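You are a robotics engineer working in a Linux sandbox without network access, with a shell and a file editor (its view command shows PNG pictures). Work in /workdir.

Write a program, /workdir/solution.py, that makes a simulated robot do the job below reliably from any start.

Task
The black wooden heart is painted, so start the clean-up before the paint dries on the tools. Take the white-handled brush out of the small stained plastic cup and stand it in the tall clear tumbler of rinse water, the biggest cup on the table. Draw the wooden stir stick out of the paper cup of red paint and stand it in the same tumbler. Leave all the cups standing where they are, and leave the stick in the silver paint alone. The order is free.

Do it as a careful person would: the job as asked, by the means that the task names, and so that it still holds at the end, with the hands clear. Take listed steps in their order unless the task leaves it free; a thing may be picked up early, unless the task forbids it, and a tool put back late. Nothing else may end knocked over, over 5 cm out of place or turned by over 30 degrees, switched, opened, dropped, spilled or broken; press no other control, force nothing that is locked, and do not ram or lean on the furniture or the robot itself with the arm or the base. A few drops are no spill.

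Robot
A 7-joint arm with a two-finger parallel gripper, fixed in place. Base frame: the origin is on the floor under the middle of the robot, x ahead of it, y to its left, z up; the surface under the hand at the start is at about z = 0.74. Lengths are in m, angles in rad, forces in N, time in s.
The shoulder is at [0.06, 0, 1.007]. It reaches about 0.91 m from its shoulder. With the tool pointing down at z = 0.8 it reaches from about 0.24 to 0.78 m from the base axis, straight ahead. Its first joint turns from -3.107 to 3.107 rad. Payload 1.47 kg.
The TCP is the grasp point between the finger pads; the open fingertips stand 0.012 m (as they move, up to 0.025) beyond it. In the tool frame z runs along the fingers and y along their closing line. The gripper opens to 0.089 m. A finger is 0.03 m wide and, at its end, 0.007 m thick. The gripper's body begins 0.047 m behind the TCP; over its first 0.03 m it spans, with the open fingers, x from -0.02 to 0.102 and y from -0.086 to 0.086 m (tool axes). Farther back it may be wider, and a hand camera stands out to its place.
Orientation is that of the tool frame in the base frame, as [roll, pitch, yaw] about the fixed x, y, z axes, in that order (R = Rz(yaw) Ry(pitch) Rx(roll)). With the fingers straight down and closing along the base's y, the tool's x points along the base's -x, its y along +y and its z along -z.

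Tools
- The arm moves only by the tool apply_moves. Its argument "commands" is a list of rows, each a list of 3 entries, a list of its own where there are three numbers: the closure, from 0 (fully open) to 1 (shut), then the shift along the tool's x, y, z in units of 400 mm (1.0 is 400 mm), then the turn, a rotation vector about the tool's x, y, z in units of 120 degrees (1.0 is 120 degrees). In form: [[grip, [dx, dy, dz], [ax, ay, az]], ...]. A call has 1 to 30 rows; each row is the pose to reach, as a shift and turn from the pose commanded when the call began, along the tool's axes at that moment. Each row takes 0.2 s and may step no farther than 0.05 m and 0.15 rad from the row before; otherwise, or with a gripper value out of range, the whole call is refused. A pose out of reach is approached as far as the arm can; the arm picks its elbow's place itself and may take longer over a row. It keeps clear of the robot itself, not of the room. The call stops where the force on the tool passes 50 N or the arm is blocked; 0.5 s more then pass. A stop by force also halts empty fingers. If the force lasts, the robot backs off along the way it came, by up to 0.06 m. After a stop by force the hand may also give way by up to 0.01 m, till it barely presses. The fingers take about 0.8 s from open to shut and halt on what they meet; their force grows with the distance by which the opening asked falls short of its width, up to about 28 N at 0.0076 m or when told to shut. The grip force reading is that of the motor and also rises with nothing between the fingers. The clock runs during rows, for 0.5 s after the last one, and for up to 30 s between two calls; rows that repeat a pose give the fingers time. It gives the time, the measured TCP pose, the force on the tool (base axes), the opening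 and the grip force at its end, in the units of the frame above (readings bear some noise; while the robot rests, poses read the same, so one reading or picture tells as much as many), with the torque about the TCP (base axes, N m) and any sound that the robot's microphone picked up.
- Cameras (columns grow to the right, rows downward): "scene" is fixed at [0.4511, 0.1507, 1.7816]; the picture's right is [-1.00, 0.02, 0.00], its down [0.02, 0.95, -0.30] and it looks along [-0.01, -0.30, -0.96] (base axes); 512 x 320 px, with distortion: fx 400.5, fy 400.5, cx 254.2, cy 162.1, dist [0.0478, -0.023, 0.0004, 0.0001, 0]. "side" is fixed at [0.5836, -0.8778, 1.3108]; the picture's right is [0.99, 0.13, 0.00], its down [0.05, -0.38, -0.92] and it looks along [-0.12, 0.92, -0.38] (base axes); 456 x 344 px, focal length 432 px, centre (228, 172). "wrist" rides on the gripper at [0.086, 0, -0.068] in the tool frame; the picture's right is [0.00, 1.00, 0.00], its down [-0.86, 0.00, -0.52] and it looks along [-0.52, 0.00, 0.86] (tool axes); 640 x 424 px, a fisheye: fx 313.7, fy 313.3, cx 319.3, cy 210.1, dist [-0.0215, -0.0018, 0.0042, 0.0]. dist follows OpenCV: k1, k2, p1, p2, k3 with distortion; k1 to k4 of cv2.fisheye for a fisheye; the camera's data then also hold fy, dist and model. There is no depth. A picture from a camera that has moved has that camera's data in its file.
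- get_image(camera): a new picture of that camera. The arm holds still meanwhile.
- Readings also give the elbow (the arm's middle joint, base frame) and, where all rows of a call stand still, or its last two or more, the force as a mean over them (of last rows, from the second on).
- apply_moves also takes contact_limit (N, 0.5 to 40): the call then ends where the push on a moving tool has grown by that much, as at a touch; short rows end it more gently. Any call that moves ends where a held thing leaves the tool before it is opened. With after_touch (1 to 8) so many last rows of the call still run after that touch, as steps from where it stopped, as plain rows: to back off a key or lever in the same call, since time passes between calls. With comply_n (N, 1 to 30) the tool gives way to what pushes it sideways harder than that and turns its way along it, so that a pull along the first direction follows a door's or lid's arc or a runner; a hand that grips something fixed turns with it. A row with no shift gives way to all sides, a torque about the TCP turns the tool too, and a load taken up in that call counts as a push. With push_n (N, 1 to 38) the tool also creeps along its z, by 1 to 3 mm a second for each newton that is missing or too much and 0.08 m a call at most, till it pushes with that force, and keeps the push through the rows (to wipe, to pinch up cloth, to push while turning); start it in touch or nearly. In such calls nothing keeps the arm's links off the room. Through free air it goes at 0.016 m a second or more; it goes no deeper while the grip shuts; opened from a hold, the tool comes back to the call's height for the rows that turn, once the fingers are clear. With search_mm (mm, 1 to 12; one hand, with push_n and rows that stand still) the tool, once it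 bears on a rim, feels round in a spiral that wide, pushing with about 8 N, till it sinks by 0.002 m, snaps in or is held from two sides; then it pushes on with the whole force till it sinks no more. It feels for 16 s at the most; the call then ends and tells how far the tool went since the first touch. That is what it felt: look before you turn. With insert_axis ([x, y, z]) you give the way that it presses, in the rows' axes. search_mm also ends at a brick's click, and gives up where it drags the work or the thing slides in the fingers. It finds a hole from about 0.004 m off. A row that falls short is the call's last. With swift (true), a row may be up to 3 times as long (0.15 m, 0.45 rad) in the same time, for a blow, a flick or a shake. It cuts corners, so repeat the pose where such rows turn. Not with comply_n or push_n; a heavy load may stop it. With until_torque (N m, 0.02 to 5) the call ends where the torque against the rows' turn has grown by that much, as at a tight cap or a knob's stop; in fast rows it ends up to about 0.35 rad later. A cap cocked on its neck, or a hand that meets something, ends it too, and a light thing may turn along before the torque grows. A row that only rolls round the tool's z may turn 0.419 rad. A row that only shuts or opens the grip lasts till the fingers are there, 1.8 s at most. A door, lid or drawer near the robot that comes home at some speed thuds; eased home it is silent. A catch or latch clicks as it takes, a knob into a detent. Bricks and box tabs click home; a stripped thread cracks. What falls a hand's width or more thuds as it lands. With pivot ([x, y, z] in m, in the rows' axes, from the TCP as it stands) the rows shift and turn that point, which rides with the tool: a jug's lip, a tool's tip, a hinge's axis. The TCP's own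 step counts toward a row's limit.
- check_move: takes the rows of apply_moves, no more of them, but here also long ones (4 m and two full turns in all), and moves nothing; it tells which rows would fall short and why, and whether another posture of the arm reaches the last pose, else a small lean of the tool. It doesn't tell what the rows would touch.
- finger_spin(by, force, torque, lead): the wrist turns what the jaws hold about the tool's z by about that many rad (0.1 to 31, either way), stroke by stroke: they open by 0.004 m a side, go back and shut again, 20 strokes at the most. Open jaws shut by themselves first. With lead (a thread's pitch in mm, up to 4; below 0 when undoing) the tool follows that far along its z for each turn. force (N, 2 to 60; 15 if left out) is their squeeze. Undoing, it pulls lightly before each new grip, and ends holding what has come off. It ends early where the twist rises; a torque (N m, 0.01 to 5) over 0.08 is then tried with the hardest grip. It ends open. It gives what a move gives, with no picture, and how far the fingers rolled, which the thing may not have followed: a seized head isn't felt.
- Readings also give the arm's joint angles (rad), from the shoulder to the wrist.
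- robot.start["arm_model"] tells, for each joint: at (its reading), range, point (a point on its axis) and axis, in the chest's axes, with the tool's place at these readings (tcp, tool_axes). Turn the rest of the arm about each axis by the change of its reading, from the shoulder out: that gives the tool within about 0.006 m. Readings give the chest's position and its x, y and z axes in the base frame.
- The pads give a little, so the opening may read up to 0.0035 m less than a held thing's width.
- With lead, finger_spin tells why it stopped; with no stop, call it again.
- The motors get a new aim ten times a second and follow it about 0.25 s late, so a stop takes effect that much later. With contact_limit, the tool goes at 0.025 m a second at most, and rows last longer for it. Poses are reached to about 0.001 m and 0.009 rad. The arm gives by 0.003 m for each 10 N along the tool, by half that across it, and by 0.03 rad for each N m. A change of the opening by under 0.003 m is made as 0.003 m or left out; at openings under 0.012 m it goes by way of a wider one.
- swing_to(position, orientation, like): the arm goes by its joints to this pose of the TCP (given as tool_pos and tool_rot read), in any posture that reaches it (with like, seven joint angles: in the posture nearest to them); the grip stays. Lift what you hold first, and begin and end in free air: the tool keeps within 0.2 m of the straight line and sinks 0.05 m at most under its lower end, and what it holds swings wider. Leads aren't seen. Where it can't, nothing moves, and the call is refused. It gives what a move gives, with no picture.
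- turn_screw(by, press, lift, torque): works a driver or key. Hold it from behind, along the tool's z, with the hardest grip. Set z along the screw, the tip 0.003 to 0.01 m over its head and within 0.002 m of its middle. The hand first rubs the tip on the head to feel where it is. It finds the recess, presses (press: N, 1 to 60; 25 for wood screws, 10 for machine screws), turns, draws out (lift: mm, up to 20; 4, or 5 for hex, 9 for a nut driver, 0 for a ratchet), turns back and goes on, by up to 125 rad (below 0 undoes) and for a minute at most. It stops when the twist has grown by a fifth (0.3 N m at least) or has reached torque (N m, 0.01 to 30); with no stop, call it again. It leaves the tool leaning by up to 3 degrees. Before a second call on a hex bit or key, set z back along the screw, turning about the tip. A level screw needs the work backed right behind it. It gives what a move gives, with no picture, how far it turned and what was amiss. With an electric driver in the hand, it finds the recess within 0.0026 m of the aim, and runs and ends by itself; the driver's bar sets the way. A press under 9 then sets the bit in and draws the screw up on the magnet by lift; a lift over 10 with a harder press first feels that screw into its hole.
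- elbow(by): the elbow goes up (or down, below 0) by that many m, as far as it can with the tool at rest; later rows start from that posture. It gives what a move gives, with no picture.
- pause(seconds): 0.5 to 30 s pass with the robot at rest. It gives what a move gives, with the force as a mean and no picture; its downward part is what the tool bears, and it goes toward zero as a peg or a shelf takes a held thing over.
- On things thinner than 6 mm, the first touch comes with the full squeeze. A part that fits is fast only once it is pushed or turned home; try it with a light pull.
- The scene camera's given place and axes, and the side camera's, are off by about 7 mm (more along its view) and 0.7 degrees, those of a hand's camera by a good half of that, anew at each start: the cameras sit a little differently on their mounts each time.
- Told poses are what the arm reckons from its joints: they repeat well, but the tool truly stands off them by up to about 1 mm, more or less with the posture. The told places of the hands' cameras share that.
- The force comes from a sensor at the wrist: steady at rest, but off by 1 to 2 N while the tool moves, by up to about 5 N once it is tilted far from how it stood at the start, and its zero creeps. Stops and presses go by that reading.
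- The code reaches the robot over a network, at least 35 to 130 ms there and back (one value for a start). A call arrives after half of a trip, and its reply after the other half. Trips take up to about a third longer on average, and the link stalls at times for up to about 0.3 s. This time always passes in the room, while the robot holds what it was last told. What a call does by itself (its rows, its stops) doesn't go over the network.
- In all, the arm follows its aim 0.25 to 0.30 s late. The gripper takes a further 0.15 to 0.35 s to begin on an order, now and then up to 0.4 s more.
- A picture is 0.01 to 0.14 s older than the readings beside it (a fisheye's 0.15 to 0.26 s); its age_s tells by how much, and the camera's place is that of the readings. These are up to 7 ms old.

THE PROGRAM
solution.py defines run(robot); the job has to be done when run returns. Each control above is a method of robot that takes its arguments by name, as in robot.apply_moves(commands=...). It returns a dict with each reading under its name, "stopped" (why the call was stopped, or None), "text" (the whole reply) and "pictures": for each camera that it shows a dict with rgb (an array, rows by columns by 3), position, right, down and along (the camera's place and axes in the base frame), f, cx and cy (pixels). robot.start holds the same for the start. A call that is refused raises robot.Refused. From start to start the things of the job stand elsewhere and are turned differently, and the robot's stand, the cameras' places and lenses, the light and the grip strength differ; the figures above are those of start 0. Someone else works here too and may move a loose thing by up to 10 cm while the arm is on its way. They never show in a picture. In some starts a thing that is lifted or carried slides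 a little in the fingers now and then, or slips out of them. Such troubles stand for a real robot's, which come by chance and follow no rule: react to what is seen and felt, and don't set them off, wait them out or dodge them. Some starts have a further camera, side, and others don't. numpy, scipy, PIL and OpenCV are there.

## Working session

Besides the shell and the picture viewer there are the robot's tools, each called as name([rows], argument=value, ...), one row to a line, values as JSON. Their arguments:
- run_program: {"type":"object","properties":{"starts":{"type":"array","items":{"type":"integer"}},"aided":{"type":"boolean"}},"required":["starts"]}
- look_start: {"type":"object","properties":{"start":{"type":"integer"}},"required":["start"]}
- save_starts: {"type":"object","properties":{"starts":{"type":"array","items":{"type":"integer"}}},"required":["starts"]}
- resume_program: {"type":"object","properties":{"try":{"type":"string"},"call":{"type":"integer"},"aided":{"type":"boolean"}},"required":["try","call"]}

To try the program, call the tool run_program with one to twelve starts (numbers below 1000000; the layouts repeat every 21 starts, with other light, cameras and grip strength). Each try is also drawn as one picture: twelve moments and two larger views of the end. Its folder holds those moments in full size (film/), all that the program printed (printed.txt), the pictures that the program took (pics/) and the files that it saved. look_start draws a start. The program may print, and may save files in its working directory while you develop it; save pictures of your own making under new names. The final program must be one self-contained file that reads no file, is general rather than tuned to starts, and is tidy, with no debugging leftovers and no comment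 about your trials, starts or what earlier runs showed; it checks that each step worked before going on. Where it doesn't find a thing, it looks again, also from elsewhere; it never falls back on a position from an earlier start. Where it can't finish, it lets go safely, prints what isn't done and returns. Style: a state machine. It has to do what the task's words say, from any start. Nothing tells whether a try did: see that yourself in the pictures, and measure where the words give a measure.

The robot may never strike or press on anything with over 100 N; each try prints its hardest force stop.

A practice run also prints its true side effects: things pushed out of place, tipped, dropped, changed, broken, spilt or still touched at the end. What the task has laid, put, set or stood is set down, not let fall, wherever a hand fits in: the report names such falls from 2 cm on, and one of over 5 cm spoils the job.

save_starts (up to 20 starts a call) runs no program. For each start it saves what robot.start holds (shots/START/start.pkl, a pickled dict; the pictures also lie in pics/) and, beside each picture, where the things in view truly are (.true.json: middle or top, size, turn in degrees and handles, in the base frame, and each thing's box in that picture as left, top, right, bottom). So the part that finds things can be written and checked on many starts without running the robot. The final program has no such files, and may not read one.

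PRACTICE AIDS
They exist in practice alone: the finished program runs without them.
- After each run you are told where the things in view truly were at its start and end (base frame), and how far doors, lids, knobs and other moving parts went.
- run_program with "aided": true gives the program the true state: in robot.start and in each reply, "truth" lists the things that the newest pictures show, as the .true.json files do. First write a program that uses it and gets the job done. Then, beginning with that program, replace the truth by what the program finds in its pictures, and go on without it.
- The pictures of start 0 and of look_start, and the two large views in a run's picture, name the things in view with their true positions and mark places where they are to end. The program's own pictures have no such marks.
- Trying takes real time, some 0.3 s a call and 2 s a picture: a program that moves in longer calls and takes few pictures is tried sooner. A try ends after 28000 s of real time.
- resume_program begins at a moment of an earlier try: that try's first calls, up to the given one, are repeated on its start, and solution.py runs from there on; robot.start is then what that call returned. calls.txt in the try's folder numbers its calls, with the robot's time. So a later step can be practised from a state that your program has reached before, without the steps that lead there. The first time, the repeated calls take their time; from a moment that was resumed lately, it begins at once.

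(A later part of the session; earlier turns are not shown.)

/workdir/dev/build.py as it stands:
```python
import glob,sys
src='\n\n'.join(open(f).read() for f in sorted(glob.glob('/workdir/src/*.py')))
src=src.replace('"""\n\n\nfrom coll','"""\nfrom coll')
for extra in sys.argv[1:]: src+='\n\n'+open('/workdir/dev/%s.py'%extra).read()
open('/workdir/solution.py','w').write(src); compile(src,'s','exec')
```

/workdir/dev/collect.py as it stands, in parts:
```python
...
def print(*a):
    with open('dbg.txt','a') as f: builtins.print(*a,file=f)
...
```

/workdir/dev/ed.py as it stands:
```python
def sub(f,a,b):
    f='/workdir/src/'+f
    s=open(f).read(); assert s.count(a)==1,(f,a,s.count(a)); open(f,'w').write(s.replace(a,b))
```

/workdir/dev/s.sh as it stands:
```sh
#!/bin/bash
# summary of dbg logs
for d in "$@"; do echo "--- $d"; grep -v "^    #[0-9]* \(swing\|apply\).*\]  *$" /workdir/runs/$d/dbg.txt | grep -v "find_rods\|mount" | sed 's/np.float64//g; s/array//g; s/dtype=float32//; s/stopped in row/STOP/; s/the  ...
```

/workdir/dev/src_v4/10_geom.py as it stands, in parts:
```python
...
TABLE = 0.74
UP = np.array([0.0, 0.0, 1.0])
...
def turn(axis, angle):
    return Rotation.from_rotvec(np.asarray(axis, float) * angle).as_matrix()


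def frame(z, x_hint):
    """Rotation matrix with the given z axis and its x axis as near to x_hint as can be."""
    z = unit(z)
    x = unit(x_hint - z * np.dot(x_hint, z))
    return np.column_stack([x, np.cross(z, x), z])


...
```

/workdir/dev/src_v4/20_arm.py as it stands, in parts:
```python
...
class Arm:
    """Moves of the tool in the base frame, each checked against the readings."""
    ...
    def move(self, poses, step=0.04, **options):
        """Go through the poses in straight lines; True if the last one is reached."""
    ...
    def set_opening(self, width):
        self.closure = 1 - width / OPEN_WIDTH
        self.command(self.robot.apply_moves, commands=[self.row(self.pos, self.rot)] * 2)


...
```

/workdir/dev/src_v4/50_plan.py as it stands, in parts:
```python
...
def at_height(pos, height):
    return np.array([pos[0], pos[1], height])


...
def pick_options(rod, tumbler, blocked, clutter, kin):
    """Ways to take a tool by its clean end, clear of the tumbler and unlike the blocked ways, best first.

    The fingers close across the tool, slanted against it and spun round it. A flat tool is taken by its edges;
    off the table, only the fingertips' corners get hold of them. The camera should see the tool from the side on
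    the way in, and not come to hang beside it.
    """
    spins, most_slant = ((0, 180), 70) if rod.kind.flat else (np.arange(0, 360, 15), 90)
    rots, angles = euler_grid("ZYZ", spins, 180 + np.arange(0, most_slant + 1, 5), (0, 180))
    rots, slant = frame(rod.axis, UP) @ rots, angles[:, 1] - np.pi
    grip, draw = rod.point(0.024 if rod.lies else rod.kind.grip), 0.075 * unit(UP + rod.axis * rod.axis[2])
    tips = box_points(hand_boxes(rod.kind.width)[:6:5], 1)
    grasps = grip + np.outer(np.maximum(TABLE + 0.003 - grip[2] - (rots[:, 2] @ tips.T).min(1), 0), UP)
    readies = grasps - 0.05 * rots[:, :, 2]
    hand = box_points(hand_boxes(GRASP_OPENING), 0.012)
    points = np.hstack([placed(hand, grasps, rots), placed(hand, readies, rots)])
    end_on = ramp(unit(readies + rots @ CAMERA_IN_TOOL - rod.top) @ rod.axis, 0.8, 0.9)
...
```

run_program(starts=[170,151,161,162,163,165,168], aided=true)

```text
start 170: the program ran to its end; ended at 83 s after 42 calls; force stops 0; side effects: none; picture: runs/036_start170/film.png
truly, at the start (base frame, m): art brush middle [0.872, -0.067, 0.814], turned 179.0 degrees; rinse cup middle [0.294, -0.139, 0.795], turned 117.0 degrees; red stir stick middle [0.627, -0.154, 0.791], turned -20.0 degrees; red paint tube middle [0.673, -0.04, 0.83], turned 173.0 degrees; pearl paint flip lid middle [0.607, -0.298, 0.836], turned to -0.0 degrees (shut 0.0, open 150.0); pearl paint cap middle [0.607, -0.298, 0.824], turned -5.0 degrees; red paint cup middle [0.635, -0.139, 0.768], turned -6.0 degrees; gold paint flip lid middle [0.582, -0.354, 0.836], turned to -0.0 degrees (shut 0.0, open 150.0); gold paint cap middle [0.582, -0.354, 0.824], turned -1.0 degrees; pearl paint bottle middle [0.607, -0.298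, 0.784], turned -5.0 degrees; texture paste tube middle [0.73, -0.011, 0.837], turned 169.0 degrees; tube cap middle [0.673, -0.04, 0.751], turned 173.0 degrees; gold paint cup middle [0.697, -0.158, 0.768], turned -10.0 degrees; gold paint bottle middle [0.582, -0.354, 0.784], turned -1.0 degrees
truly, at the end (base frame, m): art brush middle [0.872, -0.067, 0.814], turned 179.0 degrees; rinse cup middle [0.294, -0.139, 0.795], turned 117.0 degrees; red stir stick middle [0.467, -0.178, 0.741], turned -137.0 degrees; pearl paint flip lid middle [0.607, -0.298, 0.836], turned to -0.0 degrees (shut 0.0, open 150.0); pearl paint cap middle [0.607, -0.298, 0.824], turned -5.0 degrees; gold paint flip lid middle [0.582, -0.354, 0.836], turned to -0.0 degrees (shut 0.0, open 150.0); gold paint cap middle [0.582, -0.354, 0.824], turned -1.0 degrees; red paint cup middle [0.635, -0.139, 0.768], turned -7.0 degrees; pearl paint bottle middle [0.607, -0.298, 0.784], turned -5.0 degrees; red paint tube middle [0.673, -0.04, 0.83], turned 173.0 degrees; gold paint bottle middle [0.582, -0.354, 0.784], turned -1.0 degrees; gold paint cup middle [0.697, -0.158, 0.768], turned -10.0 degrees; tube cap middle [0.673, -0.04, 0.751], turned 173.0 degrees; texture paste tube middle [0.73, -0.011, 0.837], turned 169.0 degrees
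truly, parts that move: pearl paint flip lid turns from 0 (shut) to 150 (open) degrees: -0 at the start, -0 to -0 on the way, -0 at the end; gold paint flip lid turns from 0 (shut) to 150 (open) degrees: -0 at the start, -0 to -0 on the way, -0 at the end
NOT DONE: the stir stick is not seen standing in the tumbler.
NOT DONE: the brush is not seen standing in the tumbler.

start 151: the program ran to its end; ended at 131 s after 70 calls; force stops 0; side effects: red stick is still touched; picture: runs/036_start151/film.png
truly, at the start (base frame, m): art brush middle [0.822, -0.067, 0.814], turned 179.0 degrees; rinse cup middle [0.229, -0.063, 0.795], turned 163.0 degrees; red stir stick middle [0.577, -0.154, 0.791], turned -20.0 degrees; gold paint flip lid middle [0.532, -0.354, 0.836], turned to -0.0 degrees (shut 0.0, open 150.0); gold paint cap middle [0.532, -0.354, 0.824], turned -1.0 degrees; pearl paint flip lid middle [0.557, -0.298, 0.836], turned to -0.0 degrees (shut 0.0, open 150.0)
truly, at the end (base frame, m): art brush middle [0.822, -0.067, 0.814], turned 179.0 degrees; rinse cup middle [0.229, -0.063, 0.795], turned 163.0 degrees; red stir stick middle [0.237, -0.049, 0.98], turned -149.0 degrees; red paint tube middle [0.623, -0.04, 0.83], turned 173.0 degrees
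truly, parts that move: gold paint flip lid turns from 0 (shut) to 150 (open) degrees: -0 at the start, -0 to -0 on the way, -0 at the end; pearl paint flip lid turns from 0 (shut) to 150 (open) degrees: -0 at the start, -0 to -0 on the way, -0 at the end
NOT DONE: the stir stick is not seen standing in the tumbler.
NOT DONE: the brush is not seen standing in the tumbler.

start 161: the program ran to its end; ended at 118 s after 65 calls; force stops 0; side effects: red stick is still touched; picture: runs/036_start161/film.png
truly, at the start (base frame, m): art brush middle [0.872, -0.067, 0.814], turned 179.0 degrees; rinse cup middle [0.427, -0.066, 0.795], turned 25.0 degrees; red stir stick middle [0.627, -0.154, 0.791], turned -20.0 degrees; tote lid middle [0.575, 0.445, 0.886], turned -90.0 degrees
truly, at the end (base frame, m): art brush middle [0.872, -0.067, 0.814], turned 179.0 degrees; rinse cup middle [0.427, -0.066, 0.795], turned 25.0 degrees; red stir stick middle [0.445, -0.061, 1.007], turned -58.0 degrees; red paint tube middle [0.673, -0.04, 0.83], turned 173.0 degrees; red paint cup middle [0.632, -0.136, 0.768], turned 4.0 degrees; pearl paint flip lid middle [0.607, -0.298, 0.836], turned to -0.0 degrees (shut 0.0, open 150.0); pearl paint cap middle [0.607, -0.298, 0.824], turned -5.0 degrees; texture paste tube middle [0.73, -0.011, 0.837], turned 169.0 degrees; tube cap middle [0.673, -0.04, 0.751], turned 173.0 degrees; gold paint flip lid middle [0.582, -0.354, 0.836], turned to -0.0 degrees (shut 0.0, open 150.0); gold paint cap middle [0.582, -0.354, 0.824], turned -1.0 degrees; gold paint cup middle [0.697, -0.158, 0.768], turned -10.0 degrees; pearl paint bottle middle [0.607, -0.298, 0.784], turned -5.0 degrees; tube cap middle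 [0.73, -0.011, 0.754], turned 169.0 degrees; gold paint bottle middle [0.582, -0.354, 0.784], turned -1.0 degrees; silver stir stick middle [0.782, -0.096, 0.791], turned 87.0 degrees
truly, parts that move: pearl paint flip lid turns from 0 (shut) to 150 (open) degrees: -0 at the start, -0 to -0 on the way, -0 at the end; gold paint flip lid turns from 0 (shut) to 150 (open) degrees: -0 at the start, -0 to -0 on the way, -0 at the end
NOT DONE: the stir stick is not seen standing in the tumbler.
NOT DONE: the brush is not seen standing in the tumbler.

start 162: the program ran to its end; ended at 94 s after 65 calls; force stops 0; side effects: red stick is still touched; picture: runs/036_start162/film.png
truly, at the start (base frame, m): art brush middle [0.872, -0.067, 0.814], turned 179.0 degrees; rinse cup middle [0.424, -0.132, 0.795], turned 4.0 degrees; red stir stick middle [0.627, -0.154, 0.791], turned -20.0 degrees; red paint tube middle [0.673, -0.04, 0.83], turned 173.0 degrees
truly, at the end (base frame, m): art brush middle [0.872, -0.067, 0.814], turned 179.0 degrees; rinse cup middle [0.424, -0.132, 0.795], turned 4.0 degrees; red stir stick middle [0.431, -0.122, 0.988], turned -30.0 degrees; pearl paint flip lid middle [0.607, -0.298, 0.836], turned to -0.0 degrees (shut 0.0, open 150.0); pearl paint cap middle [0.607, -0.298, 0.824], turned -5.0 degrees; red paint tube middle [0.673, -0.04, 0.83], turned 173.0 degrees; gold paint flip lid middle [0.582, -0.354, 0.836], turned to -0.0 degrees (shut 0.0, open 150.0); red paint cup middle [0.636, -0.139, 0.768], turned -6.0 degrees; gold paint cap middle [0.582, -0.354, 0.824], turned -1.0 degrees; pearl paint bottle middle [0.607, -0.298, 0.784], turned -5.0 degrees; gold paint bottle middle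 [0.582, -0.354, 0.784], turned -1.0 degrees; texture paste tube middle [0.73, -0.011, 0.837], turned 169.0 degrees; gold paint cup middle [0.697, -0.158, 0.768], turned -10.0 degrees; tube cap middle [0.673, -0.04, 0.751], turned 173.0 degrees; tube cap middle [0.73, -0.011, 0.754], turned 169.0 degrees; silver stir stick middle [0.782, -0.096, 0.791], turned 87.0 degrees
truly, parts that move: pearl paint flip lid turns from 0 (shut) to 150 (open) degrees: -0 at the start, -0 to -0 on the way, -0 at the end; gold paint flip lid turns from 0 (shut) to 150 (open) degrees: -0 at the start, -0 to -0 on the way, -0 at the end
NOT DONE: the stir stick is not seen standing in the tumbler.
NOT DONE: the brush is not seen standing in the tumbler.

start 163: the program ran to its end; ended at 139 s after 65 calls; force stops 0; side effects: red stick is still touched; picture: runs/036_start163/film.png
truly, at the start (base frame, m): art brush middle [0.822, -0.117, 0.814], turned 179.0 degrees; rinse cup middle [0.321, -0.151, 0.795], turned -2.0 degrees; red stir stick middle [0.577, -0.204, 0.791], turned -20.0 degrees; red paint tube middle [0.623, -0.09, 0.83], turned 173.0 degrees; red paint cup middle [0.585, -0.189, 0.768], turned -6.0 degrees; texture paste tube middle [0.68, -0.061, 0.837], turned 169.0 degrees; pearl paint flip lid middle [0.557, -0.348, 0.836], turned to -0.0 degrees (shut 0.0, open 150.0); tube cap middle [0.623, -0.09, 0.751], turned 173.0 degrees; pearl paint cap middle [0.557, -0.348, 0.824], turned -5.0 degrees
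truly, at the end (base frame, m): art brush middle [0.822, -0.117, 0.814], turned 179.0 degrees; rinse cup middle [0.321, -0.151, 0.795], turned -2.0 degrees; red stir stick middle [0.333, -0.151, 0.987], turned -90.0 degrees; pearl paint flip lid middle [0.557, -0.348, 0.836], turned to -0.0 degrees (shut 0.0, open 150.0); pearl paint cap middle [0.557, -0.348, 0.824], turned -5.0 degrees; red paint tube middle [0.623, -0.09, 0.83], turned 173.0 degrees; red paint cup middle [0.585, -0.189, 0.768], turned -6.0 degrees; gold paint flip lid middle [0.532, -0.404, 0.836], turned to -0.0 degrees (shut 0.0, open 150.0); gold paint cap middle [0.532, -0.404, 0.824], turned -1.0 degrees; pearl paint bottle middle [0.557, -0.348, 0.784], turned -5.0 degrees; gold paint bottle middle [0.532, -0.404, 0.784], turned -1.0 degrees; texture paste tube middle [0.68, -0.061, 0.837], turned 169.0 degrees; tube cap middle [0.623, -0.09, 0.751], turned 173.0 degrees; gold paint cup middle [0.647, -0.208, 0.768], turned -10.0 degrees
truly, parts that move: pearl paint flip lid turns from 0 (shut) to 150 (open) degrees: -0 at the start, -0 to -0 on the way, -0 at the end; gold paint flip lid turns from 0 (shut) to 150 (open) degrees: -0 at the start, -0 to -0 on the way, -0 at the end
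NOT DONE: the stir stick is not seen standing in the tumbler.
NOT DONE: the brush is not seen standing in the tumbler.

start 165: the program ran to its end; ended at 112 s after 65 calls; force stops 0; side effects: red stick is still touched; picture: runs/036_start165/film.png
truly, at the start (base frame, m): art brush middle [0.822, -0.117, 0.814], turned 179.0 degrees; rinse cup middle [0.421, -0.148, 0.795], turned -138.0 degrees; red stir stick middle [0.577, -0.204, 0.791], turned -20.0 degrees; red paint tube middle [0.623, -0.09, 0.83], turned 173.0 degrees; tote lid middle [0.525, 0.395, 0.886], turned -90.0 degrees; texture paste tube middle [0.68, -0.061, 0.837], turned 169.0 degrees
truly, at the end (base frame, m): art brush middle [0.822, -0.117, 0.814], turned 179.0 degrees; rinse cup middle [0.421, -0.148, 0.795], turned -138.0 degrees; red stir stick middle [0.429, -0.139, 1.004], turned -30.0 degrees; red paint tube middle [0.623, -0.09, 0.83], turned 173.0 degrees; pearl paint flip lid middle [0.557, -0.348, 0.836], turned to -0.0 degrees (shut 0.0, open 150.0); red paint cup middle [0.585, -0.189, 0.768], turned -6.0 degrees; pearl paint cap middle [0.557, -0.348, 0.824], turned -5.0 degrees; texture paste tube middle [0.68, -0.061, 0.837], turned 169.0 degrees; gold paint flip lid middle [0.532, -0.404, 0.836], turned to -0.0 degrees (shut 0.0, open 150.0); gold paint cap middle [0.532, -0.404, 0.824], turned -1.0 degrees; tube cap middle [0.623, -0.09, 0.751], turned 173.0 degrees; pearl paint bottle middle [0.557, -0.348, 0.784], turned -5.0 degrees; gold paint cup middle [0.647, -0.208, 0.768], turned -10.0 degrees; gold paint bottle middle [0.532, -0.404, 0.784], turned -1.0 degrees; tube cap middle [0.68, -0.061, 0.754], turned 169.0 degrees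; silver stir stick middle [0.732, -0.146, 0.791], turned 87.0 degrees
truly, parts that move: pearl paint flip lid turns from 0 (shut) to 150 (open) degrees: -0 at the start, -0 to -0 on the way, -0 at the end; gold paint flip lid turns from 0 (shut) to 150 (open) degrees: -0 at the start, -0 to -0 on the way, -0 at the end
NOT DONE: the stir stick is not seen standing in the tumbler.
NOT DONE: the brush is not seen standing in the tumbler.

start 168: the program ran to its end; ended at 117 s after 65 calls; force stops 0; side effects: red stick is still touched; picture: runs/036_start168/film.png
truly, at the start (base frame, m): art brush middle [0.822, -0.067, 0.814], turned 179.0 degrees; rinse cup middle [0.346, -0.113, 0.795], turned -153.0 degrees; red stir stick middle [0.577, -0.154, 0.791], turned -20.0 degrees; gold paint flip lid middle [0.532, -0.354, 0.836], turned to -0.0 degrees (shut 0.0, open 150.0); pearl paint flip lid middle [0.557, -0.298, 0.836], turned to -0.0 degrees (shut 0.0, open 150.0); gold paint cap middle [0.532, -0.354, 0.824], turned -1.0 degrees; pearl paint cap middle [0.557, -0.298, 0.824], turned -5.0 degrees; gold paint bottle middle [0.532, -0.354, 0.784], turned -1.0 degrees; pearl paint bottle middle [0.557, -0.298, 0.784], turned -5.0 degrees; red paint cup middle [0.585, -0.139, 0.768], turned -6.0 degrees
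truly, at the end (base frame, m): art brush middle [0.822, -0.067, 0.814], turned 179.0 degrees; rinse cup middle [0.346, -0.113, 0.795], turned -153.0 degrees; red stir stick middle [0.359, -0.102, 1.014], turned -56.0 degrees; pearl paint flip lid middle [0.557, -0.298, 0.836], turned to -0.0 degrees (shut 0.0, open 150.0); pearl paint cap middle [0.557, -0.298, 0.824], turned -5.0 degrees; red paint tube middle [0.623, -0.04, 0.83], turned 173.0 degrees; red paint cup middle [0.585, -0.139, 0.768], turned -5.0 degrees; gold paint flip lid middle [0.532, -0.354, 0.836], turned to -0.0 degrees (shut 0.0, open 150.0); gold paint cap middle [0.532, -0.354, 0.824], turned -1.0 degrees; pearl paint bottle middle [0.557, -0.298, 0.784], turned -5.0 degrees; texture paste tube middle [0.68, -0.011, 0.837], turned 169.0 degrees; tube cap middle [0.623, -0.04, 0.751], turned 173.0 degrees; gold paint bottle middle [0.532, -0.354, 0.784], turned -1.0 degrees; gold paint cup middle [0.647, -0.158, 0.768], turned -10.0 degrees
truly, parts that move: gold paint flip lid turns from 0 (shut) to 150 (open) degrees: -0 at the start, -0 to -0 on the way, -0 at the end; pearl paint flip lid turns from 0 (shut) to 150 (open) degrees: -0 at the start, -0 to -0 on the way, -0 at the end
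NOT DONE: the stir stick is not seen standing in the tumbler.
NOT DONE: the brush is not seen standing in the tumbler.
```

```bash
cd /workdir && grep -H "SHUTTLE\|left the tool" runs/036_*/dbg.txt | sed 's/runs.036_//; s/.dbg.txt//' | cut -c1-260
```

```text
start151:SHUTTLE stir stick 15 9.5/[8, 0, 40] 2.0/[10, 0, 40] 2.0/[9, 1, 45] 2.0/[7, 0, 52] 2.0/[7, 0, 51] 2.0/[5, 1, 59] 2.0/[5, 0, 63] 2.0/[3, 1, 67]
start161:SHUTTLE stir stick 15 9.5/[9, 0, 44] 9.5/[10, 1, 44] 9.5/[10, 0, 44] 9.5/[9, 0, 45] 9.5/[9, 0, 45] 9.5/[8, 0, 45] 9.5/[9, 1, 46] 9.5/[9, 0, 45]
start162:SHUTTLE stir stick 15 9.5/[10, -1, 47] 9.5/[9, 0, 50] 9.5/[8, 0, 51] 9.5/[8, 0, 54] 9.5/[8, -1, 56] 9.5/[7, 0, 57] 9.5/[7, 0, 59] 9.5/[7, -1, 63]
start163:SHUTTLE stir stick 15 9.6/[10, 0, 44] 9.6/[8, 0, 48] 9.6/[7, 0, 52] 9.6/[6, 0, 56] 9.6/[6, 0, 57] 9.6/[5, 0, 61] 9.6/[5, 1, 62] 9.6/[4, 0, 62]
start165:SHUTTLE stir stick 15 9.7/[7, 0, 41] 9.7/[7, 0, 41] 9.7/[7, 0, 41] 9.7/[7, 1, 43] 9.7/[7, 0, 43] 9.7/[7, 1, 44] 9.7/[6, 0, 45] 9.7/[5, 0, 47]
start168:SHUTTLE stir stick 15 9.5/[8, 0, 39] 9.5/[7, 0, 40] 9.5/[8, 0, 40] 9.5/[7, 0, 39] 9.5/[7, 0, 40] 9.5/[8, 0, 39] 9.5/[8, 1, 39] 9.5/[8, -1, 40]
start170:    #42 apply 82.7 [0.3824, -0.1488, 1.0513] [-0.4, -0.4, -0.1, 2.2, 0.1, 1.3, -0.9] 0.0 [-0.1, 0.4, 0.3] stopped in row 7: the held thing left the tool; the commanded pose is now the measured one 
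start170:SHUTTLE stir stick 6 9.5/[6, 0, 43] 9.5/[5, 0, 48] 9.5/[4, 0, 53] OUT
```

```bash
cd /workdir/dev && python3 - <<'E'
from ed import sub
sub('50_plan.py','''    spins, most_slant = ((0, 180), 70) if rod.kind.flat else (np.arange(0, 360, 15), 90)
''','''    spins, most_slant = np.arange(0, 360, 15), 90
    if rod.kind.flat:
        spins, most_slant = (0, 180) if rod.lies else (90, 270), 70
''')
E
cd .. && python3 dev/build.py shim shuttle
```

```text
(no output)
```

run_program(starts=[170,151], aided=true)

```text
start 170: the program ran to its end; ended at 70 s after 39 calls; force stops 0; side effects: none; picture: runs/037_start170/film.png
truly, at the start (base frame, m): art brush middle [0.872, -0.067, 0.814], turned 179.0 degrees; rinse cup middle [0.294, -0.139, 0.795], turned 117.0 degrees; red stir stick middle [0.627, -0.154, 0.791], turned -20.0 degrees; red paint tube middle [0.673, -0.04, 0.83], turned 173.0 degrees; pearl paint flip lid middle [0.607, -0.298, 0.836], turned to -0.0 degrees (shut 0.0, open 150.0); pearl paint cap middle [0.607, -0.298, 0.824], turned -5.0 degrees; red paint cup middle [0.635, -0.139, 0.768], turned -6.0 degrees; gold paint flip lid middle [0.582, -0.354, 0.836], turned to -0.0 degrees (shut 0.0, open 150.0); gold paint cap middle [0.582, -0.354, 0.824], turned -1.0 degrees; pearl paint bottle middle [0.607, -0.298, 0.784], turned -5.0 degrees; texture paste tube middle [0.73, -0.011, 0.837], turned 169.0 degrees; tube cap middle [0.673, -0.04, 0.751], turned 173.0 degrees; gold paint cup middle [0.697, -0.158, 0.768], turned -10.0 degrees; gold paint bottle middle [0.582, -0.354, 0.784], turned -1.0 degrees
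truly, at the end (base frame, m): art brush middle [0.872, -0.067, 0.814], turned 179.0 degrees; rinse cup middle [0.294, -0.139, 0.795], turned 117.0 degrees; red stir stick middle [0.484, -0.191, 0.742], turned -12.0 degrees; pearl paint flip lid middle [0.607, -0.298, 0.836], turned to -0.0 degrees (shut 0.0, open 150.0); pearl paint cap middle [0.607, -0.298, 0.824], turned -5.0 degrees; gold paint flip lid middle [0.582, -0.354, 0.836], turned to -0.0 degrees (shut 0.0, open 150.0); gold paint cap middle [0.582, -0.354, 0.824], turned -1.0 degrees; red paint cup middle [0.637, -0.137, 0.768], turned -7.0 degrees; pearl paint bottle middle [0.607, -0.298, 0.784], turned -5.0 degrees; red paint tube middle [0.673, -0.04, 0.83], turned 173.0 degrees; gold paint bottle middle [0.582, -0.354, 0.784], turned -1.0 degrees; gold paint cup middle [0.697, -0.158, 0.768], turned -10.0 degrees; texture paste tube middle [0.73, -0.011, 0.837], turned 169.0 degrees; tube cap middle [0.673, -0.04, 0.751], turned 173.0 degrees; silver stir stick middle [0.782, -0.096, 0.791], turned 87.0 degrees; silver paint cup middle [0.764, -0.095, 0.768], turned -14.0 degrees
truly, parts that move: pearl paint flip lid turns from 0 (shut) to 150 (open) degrees: -0 at the start, -0 to -0 on the way, -0 at the end; gold paint flip lid turns from 0 (shut) to 150 (open) degrees: -0 at the start, -0 to -0 on the way, -0 at the end
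NOT DONE: the stir stick is not seen standing in the tumbler.
NOT DONE: the brush is not seen standing in the tumbler.

start 151: the program ran to its end; ended at 133 s after 81 calls; force stops 0; side effects: red stick is still touched; picture: runs/037_start151/film.png
truly, at the start (base frame, m): art brush middle [0.822, -0.067, 0.814], turned 179.0 degrees; rinse cup middle [0.229, -0.063, 0.795], turned 163.0 degrees; red stir stick middle [0.577, -0.154, 0.791], turned -20.0 degrees; gold paint flip lid middle [0.532, -0.354, 0.836], turned to -0.0 degrees (shut 0.0, open 150.0); gold paint cap middle [0.532, -0.354, 0.824], turned -1.0 degrees; pearl paint flip lid middle [0.557, -0.298, 0.836], turned to -0.0 degrees (shut 0.0, open 150.0)
truly, at the end (base frame, m): art brush middle [0.822, -0.067, 0.814], turned 179.0 degrees; rinse cup middle [0.229, -0.063, 0.795], turned 163.0 degrees; red stir stick middle [0.226, -0.063, 0.984], turned -60.0 degrees
truly, parts that move: gold paint flip lid turns from 0 (shut) to 150 (open) degrees: -0 at the start, -0 to -0 on the way, -0 at the end; pearl paint flip lid turns from 0 (shut) to 150 (open) degrees: -0 at the start, -0 to -0 on the way, -0 at the end
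NOT DONE: the stir stick is not seen standing in the tumbler.
NOT DONE: the brush is not seen standing in the tumbler.
```

```bash
cd /workdir && W=260 dev/s.sh 037_start170 037_start151 | head -60
```

```text
--- 037_start170
== survey stir stick 0.0
 find_rod 5.1s ('stir stick', '0.72 mid [ 0.632 -0.155 0.785] ax [-0.27 -0.38 0.89] err [ 0.0051 -0.0014 -0.006 ]')
 find_rod 4.8s ('brush', '0.63 mid [ 0.874 -0.064 0.813] ax [-0.04 0.44 0.9 ] err [ 0.0024 0.0031 -0.0013]')
 find_tumblers 1.4s ([0.59, 0.25, 0.24], ([ 0.298, -0.14 , 0.74 ]), ([ 0.004, -0.001]))
== locate stir stick 9.2
 find_rod 1.1s ('stir stick', '0.78 mid [ 0.629 -0.153 0.79 ] ax [-0.26 -0.52 0.81] err [ 0.0019 0.0008 -0.0008]')
== approach stir stick 24.7
 find_shift 0.0s (([0., 0., 0.], ), (0.20265221488475046))
== locate stir stick 30.9
 find_rod 1.0s ('stir stick', '0.78 mid [ 0.629 -0.152 0.789] ax [-0.25 -0.54 0.8 ] err [ 0.0015 0.002 -0.0022]')
== approach stir stick 38.0
 find_shift 0.1s (([0.001, 0. , 0. ], ), (0.47885069108719064))
 pick z [ 0.2542 0.5404 -0.8021] x [-0.9049 0.4257 0. ] slant 0.0
== grasp stir stick 47.4
== draw stir stick 51.5
== carry stir stick 55.2
 check: would fall short: row 1, 2, 3 (row 1: joint 7 at its end (1 is at the shoulder); short by 0.174 m and 1.955 rad; another posture of the arm reaches the last pose)
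 inhand middle true [0.0003 0.0001 0.0482] est [ 0.0006 -0.0004 0.0449]
 follow_tumbler 0.1s ('0.83', ([-3., 1.]), 'err', ([1., 0.]))
 place z [-0.088 0.0517 -0.9948] x [ 0.9961 0.0022 -0.088 ] axis [ 0.0905 -0.0523 0.9945] foot [-0.0081 0.0093 -0.004 ]
== lower stir stick 61.1
 #39 apply 69.5 [0.4587, -0.1626, 1.0521] [0.9, -1.0, -1.1, 2.2, -0.6, 1.2, -1.6] 0.0 [-0.2, 1.0, 0.5] STOP 9: the held thing left the tool; the commanded pose is now the measured one 
SHUTTLE stir stick 0 OUT
== choose 69.5
--- 037_start151
== survey stir stick 0.0
 find_rod 5.0s ('stir stick', '0.73 mid [ 0.582 -0.153 0.787] ax [-0.31 -0.46 0.83] err [ 0.0048 0.0013 -0.0044]')
 find_rod 4.7s ('brush', '0.46 mid [ 0.822 -0.071 0.821] ax [-0.01 0.49 0.87] err [-0.0002 -0.0037 0.0073]')
 find_tumblers 1.5s ([0.4, 0.23, 0.21], ([ 0.238, -0.06 , 0.74 ]), ([0.009, 0.003]))
 REFUSED swing_to it found no way there; nothing moved
 follow_tumbler 0.2s ('0.72', ([-6., -2.]), 'err', ([3., 1.]))
== locate stir stick 22.2
 find_rod 1.4s ('stir stick', '0.78 mid [ 0.578 -0.151 0.788] ax [-0.26 -0.52 0.81] err [ 0.0006 0.0028 -0.0025]')
== approach stir stick 26.2
 find_shift 0.0s (([ 0.003, -0.001, 0. ], ), (0.2013178569385961))
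== locate stir stick 32.5
 find_rod 1.1s ('stir stick', '0.77 mid [ 0.579 -0.151 0.789] ax [-0.28 -0.5 0.82] err [ 0.0017 0.0029 -0.0019]')
== approach stir stick 39.6
 find_shift 0.1s (([ 0. , -0.003, 0. ], ), (0.6004359404149953))
 pick z [ 0.2787 0.5035 -0.8178] x [-0.8749 0.4843 0. ] slant 0.0
== grasp stir stick 48.4
== draw stir stick 52.4
== carry stir stick 56.1
 inhand middle true [ 0.0009 -0.0001 0.0429] est [0.0004 0.0002 0.0447]
 follow_tumbler 0.1s ('0.72', ([-3., -1.]), 'err', ([ 0., -0.]))
 place z [-0.0876 0.0518 -0.9948] x [-0.4961 0.8638 0.0887] axis [ 0.0905 -0.0523 0.9945] foot [-0.0121 0.0024 -0.004 ]
== lower stir stick 60.9
SHUTTLE stir stick 15 2.0/[0, 0, 47] 2.0/[0, 0, 47] 2.0/[-1, 0, 58] 2.0/[-1, 0, 58] 2.0/[-1, 0, 60] 2.0/[-1, 0, 62] 2.0/[-1, 0, 62] 2.0/[-1, 1, 61]
== choose 133.2
```

```bash
cd /workdir && cp dev/src_v4/*.py src/ && cat > dev/dragtest.py <<'E'
import builtins
def run(robot):
    arm=Arm(robot); out=open('dbg.txt','w')
    def say(*a): builtins.print(*a,file=out,flush=True)
    def truth():
        for cam in ('wrist','scene'):
            tr=robot.get_image(camera=cam)['truth']; tr=tr['things'] if isinstance(tr,dict) else tr
            t=[t for t in tr if t['name']=='red stir stick']
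            if t: break
        t=t[0]; az=np.radians(t['yaw']-90)
        return np.array(t['centre']),np.array([np.cos(az),np.sin(az),0]),t
    U=np.array([-0.5,-0.85,0]); rng=np.random.default_rng(0)
    arm.set_opening(0)
    for n,(rel,press,shift,spin,mode) in enumerate(TRIALS):
        c,u,t=truth()
        if u@U<0: u=-u
        x=turn(UP,np.radians(rel))@u
        if x@arm.rot[:,0]<0: x=-x
        rot=frame(-UP,x); p=at_height(c+0.015*u+rng.normal(size=3)*0.0015,TABLE+0.04)
        arm.move([(p+0.02*UP,rot),(p,rot)],step=0.03)
        arm.move([(p-0.02*UP,rot)],step=0.002,contact_limit=2.5); z=arm.pos[2]
        R=turn(UP,np.radians(spin)); start=arm.pos.copy()
        if mode=='push': ok=arm.move([(start+shift,R@rot)],step=0.008,push_n=press)
        else:
            arm.move([(start-press*UP,rot)],step=0.002); f0=arm.reading['ft_force']
            ok=arm.move([(start+shift-press*UP,R@rot)],step=0.008)
        f=arm.reading['ft_force']; st=arm.reading['stopped']; z1=arm.pos[2]
        arm.move([(arm.pos+0.07*UP,arm.rot)],step=0.03)
        c2,u2,t2=truth(); want=start+shift+R@(c-start); U=R@u
        say(rel,press,shift,spin,mode,'z',z,z1,ok,f,(st or '')[:60],'err',np.round((c2-want)[:2]*1000),'deg',np.degrees(np.arcsin(np.cross(U,u2)[2])).round())
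A=np.array([0,-0.1,0]);B=np.array([0.06,0.03,0])
TRIALS=[(0,4,A,0,'push'),(0,0.002,A*0.7,40,'pos'),(90,4,B,-60,'push'),(90,0.002,-B,60,'pos'),(45,0.002,B,-60,'pos'),(0,0.002,-B,60,'pos'),(0,0.003,B,-90,'pos'),(90,0.003,-B,50,'pos')]
E
python3 dev/build.py dragtest
```

```text
(no output)
```

resume_program(try="030_start154", call=54, aided=true)

```text
start 154: the program ran to its end; ended at 173 s after 55 calls; force stops 0; side effects: gold paint tipped; gold paint was pushed out of place; picture: runs/038_start154/film.png
truly, at the start (base frame, m): art brush middle [0.822, -0.067, 0.814], turned 179.0 degrees; rinse cup middle [0.374, -0.069, 0.795], turned 3.0 degrees; red stir stick middle [0.577, -0.154, 0.791], turned -20.0 degrees; pearl paint flip lid middle [0.557, -0.298, 0.836], turned to -0.0 degrees (shut 0.0, open 150.0); gold paint flip lid middle [0.532, -0.354, 0.836], turned to -0.0 degrees (shut 0.0, open 150.0); pearl paint cap middle [0.557, -0.298, 0.824], turned -5.0 degrees; gold paint cap middle [0.532, -0.354, 0.824], turned -1.0 degrees; pearl paint bottle middle [0.557, -0.298, 0.784], turned -5.0 degrees; gold paint bottle middle [0.532, -0.354, 0.784], turned -1.0 degrees; red paint cup middle [0.585, -0.139, 0.768], turned -6.0 degrees; red paint tube middle [0.623, -0.04, 0.83], turned 173.0 degrees; gold paint cup middle [0.647, -0.158, 0.768], turned -10.0 degrees
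truly, at the end (base frame, m): art brush middle [0.822, -0.067, 0.814], turned 179.0 degrees; rinse cup middle [0.374, -0.069, 0.795], turned 3.0 degrees; red stir stick middle [0.444, -0.312, 0.741], turned -23.0 degrees; gold paint bottle middle [0.53, -0.305, 0.756], turned 4.0 degrees; pearl paint flip lid middle [0.564, -0.298, 0.836], turned to -0.0 degrees (shut 0.0, open 150.0); pearl paint cap middle [0.564, -0.298, 0.824], turned -3.0 degrees; gold paint cap middle [0.527, -0.265, 0.756], turned 4.0 degrees; gold paint flip lid middle [0.526, -0.253, 0.756], turned to 0.0 degrees (shut 0.0, open 150.0); pearl paint bottle middle [0.564, -0.298, 0.784], turned -3.0 degrees; red paint cup middle [0.583, -0.137, 0.768], turned 0.0 degrees; portion cup middle [0.694, -0.37, 0.766], turned 161.0 degrees; gold paint cup middle [0.647, -0.158, 0.768], turned -10.0 degrees; portion cup middle [0.691, -0.499, 0.766], turned 157.0 degrees; red paint tube middle [0.623, -0.04, 0.83], turned 173.0 degrees; painted heart middle [0.747, -0.457, 0.795], turned -90.0 degrees; silver paint cup middle [0.714, -0.095, 0.768], turned -14.0 degrees
truly, parts that move: pearl paint flip lid turns from 0 (shut) to 150 (open) degrees: -0 at the start, -0 to -0 on the way, -0 at the end; gold paint flip lid turns from 0 (shut) to 150 (open) degrees: -0 at the start, -0 to -0 on the way, 0 at the end
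```

```bash
cd /workdir && cat $(ls -d runs/*_start154 | tail -1)/dbg.txt
```

```text
0 4 [ 0.  -0.1  0. ] 0 push z 0.7662 0.7647 True [-0.2, -0.1, 0.2]  err [ 3. 31.] deg 0.0
0 0.002 [ 0.   -0.07  0.  ] 40 pos z 0.7662 0.766 True [0.4, 1.9, 9.1]  err [ 4. 11.] deg -18.0
90 4 [0.06 0.03 0.  ] -60 push z 0.7662 0.766 True [0.1, -0.2, 1.3]  err [-25.  -7.] deg 35.0
90 0.002 [-0.06 -0.03 -0.  ] 60 pos z 0.7738 0.7709 True [-0.2, -0.6, 0.1]  err [77. 29.] deg -60.0
45 0.002 [0.06 0.03 0.  ] -60 pos z 0.7664 0.7659 True [-3.0, -1.1, 10.1]  err [-14.   8.] deg 38.0
0 0.002 [-0.06 -0.03 -0.  ] 60 pos z 0.7663 0.766 True [1.2, 0.2, 8.1]  err [14.  9.] deg -20.0
0 0.003 [0.06 0.03 0.  ] -90 pos z 0.7662 0.7657 True [-2.4, -1.4, 10.7]  err [-8.  0.] deg 59.0
90 0.003 [-0.06 -0.03 -0.  ] 50 pos z 0.7661 0.7659 True [2.7, 0.0, 9.8]  err [14.  4.] deg -29.0
```

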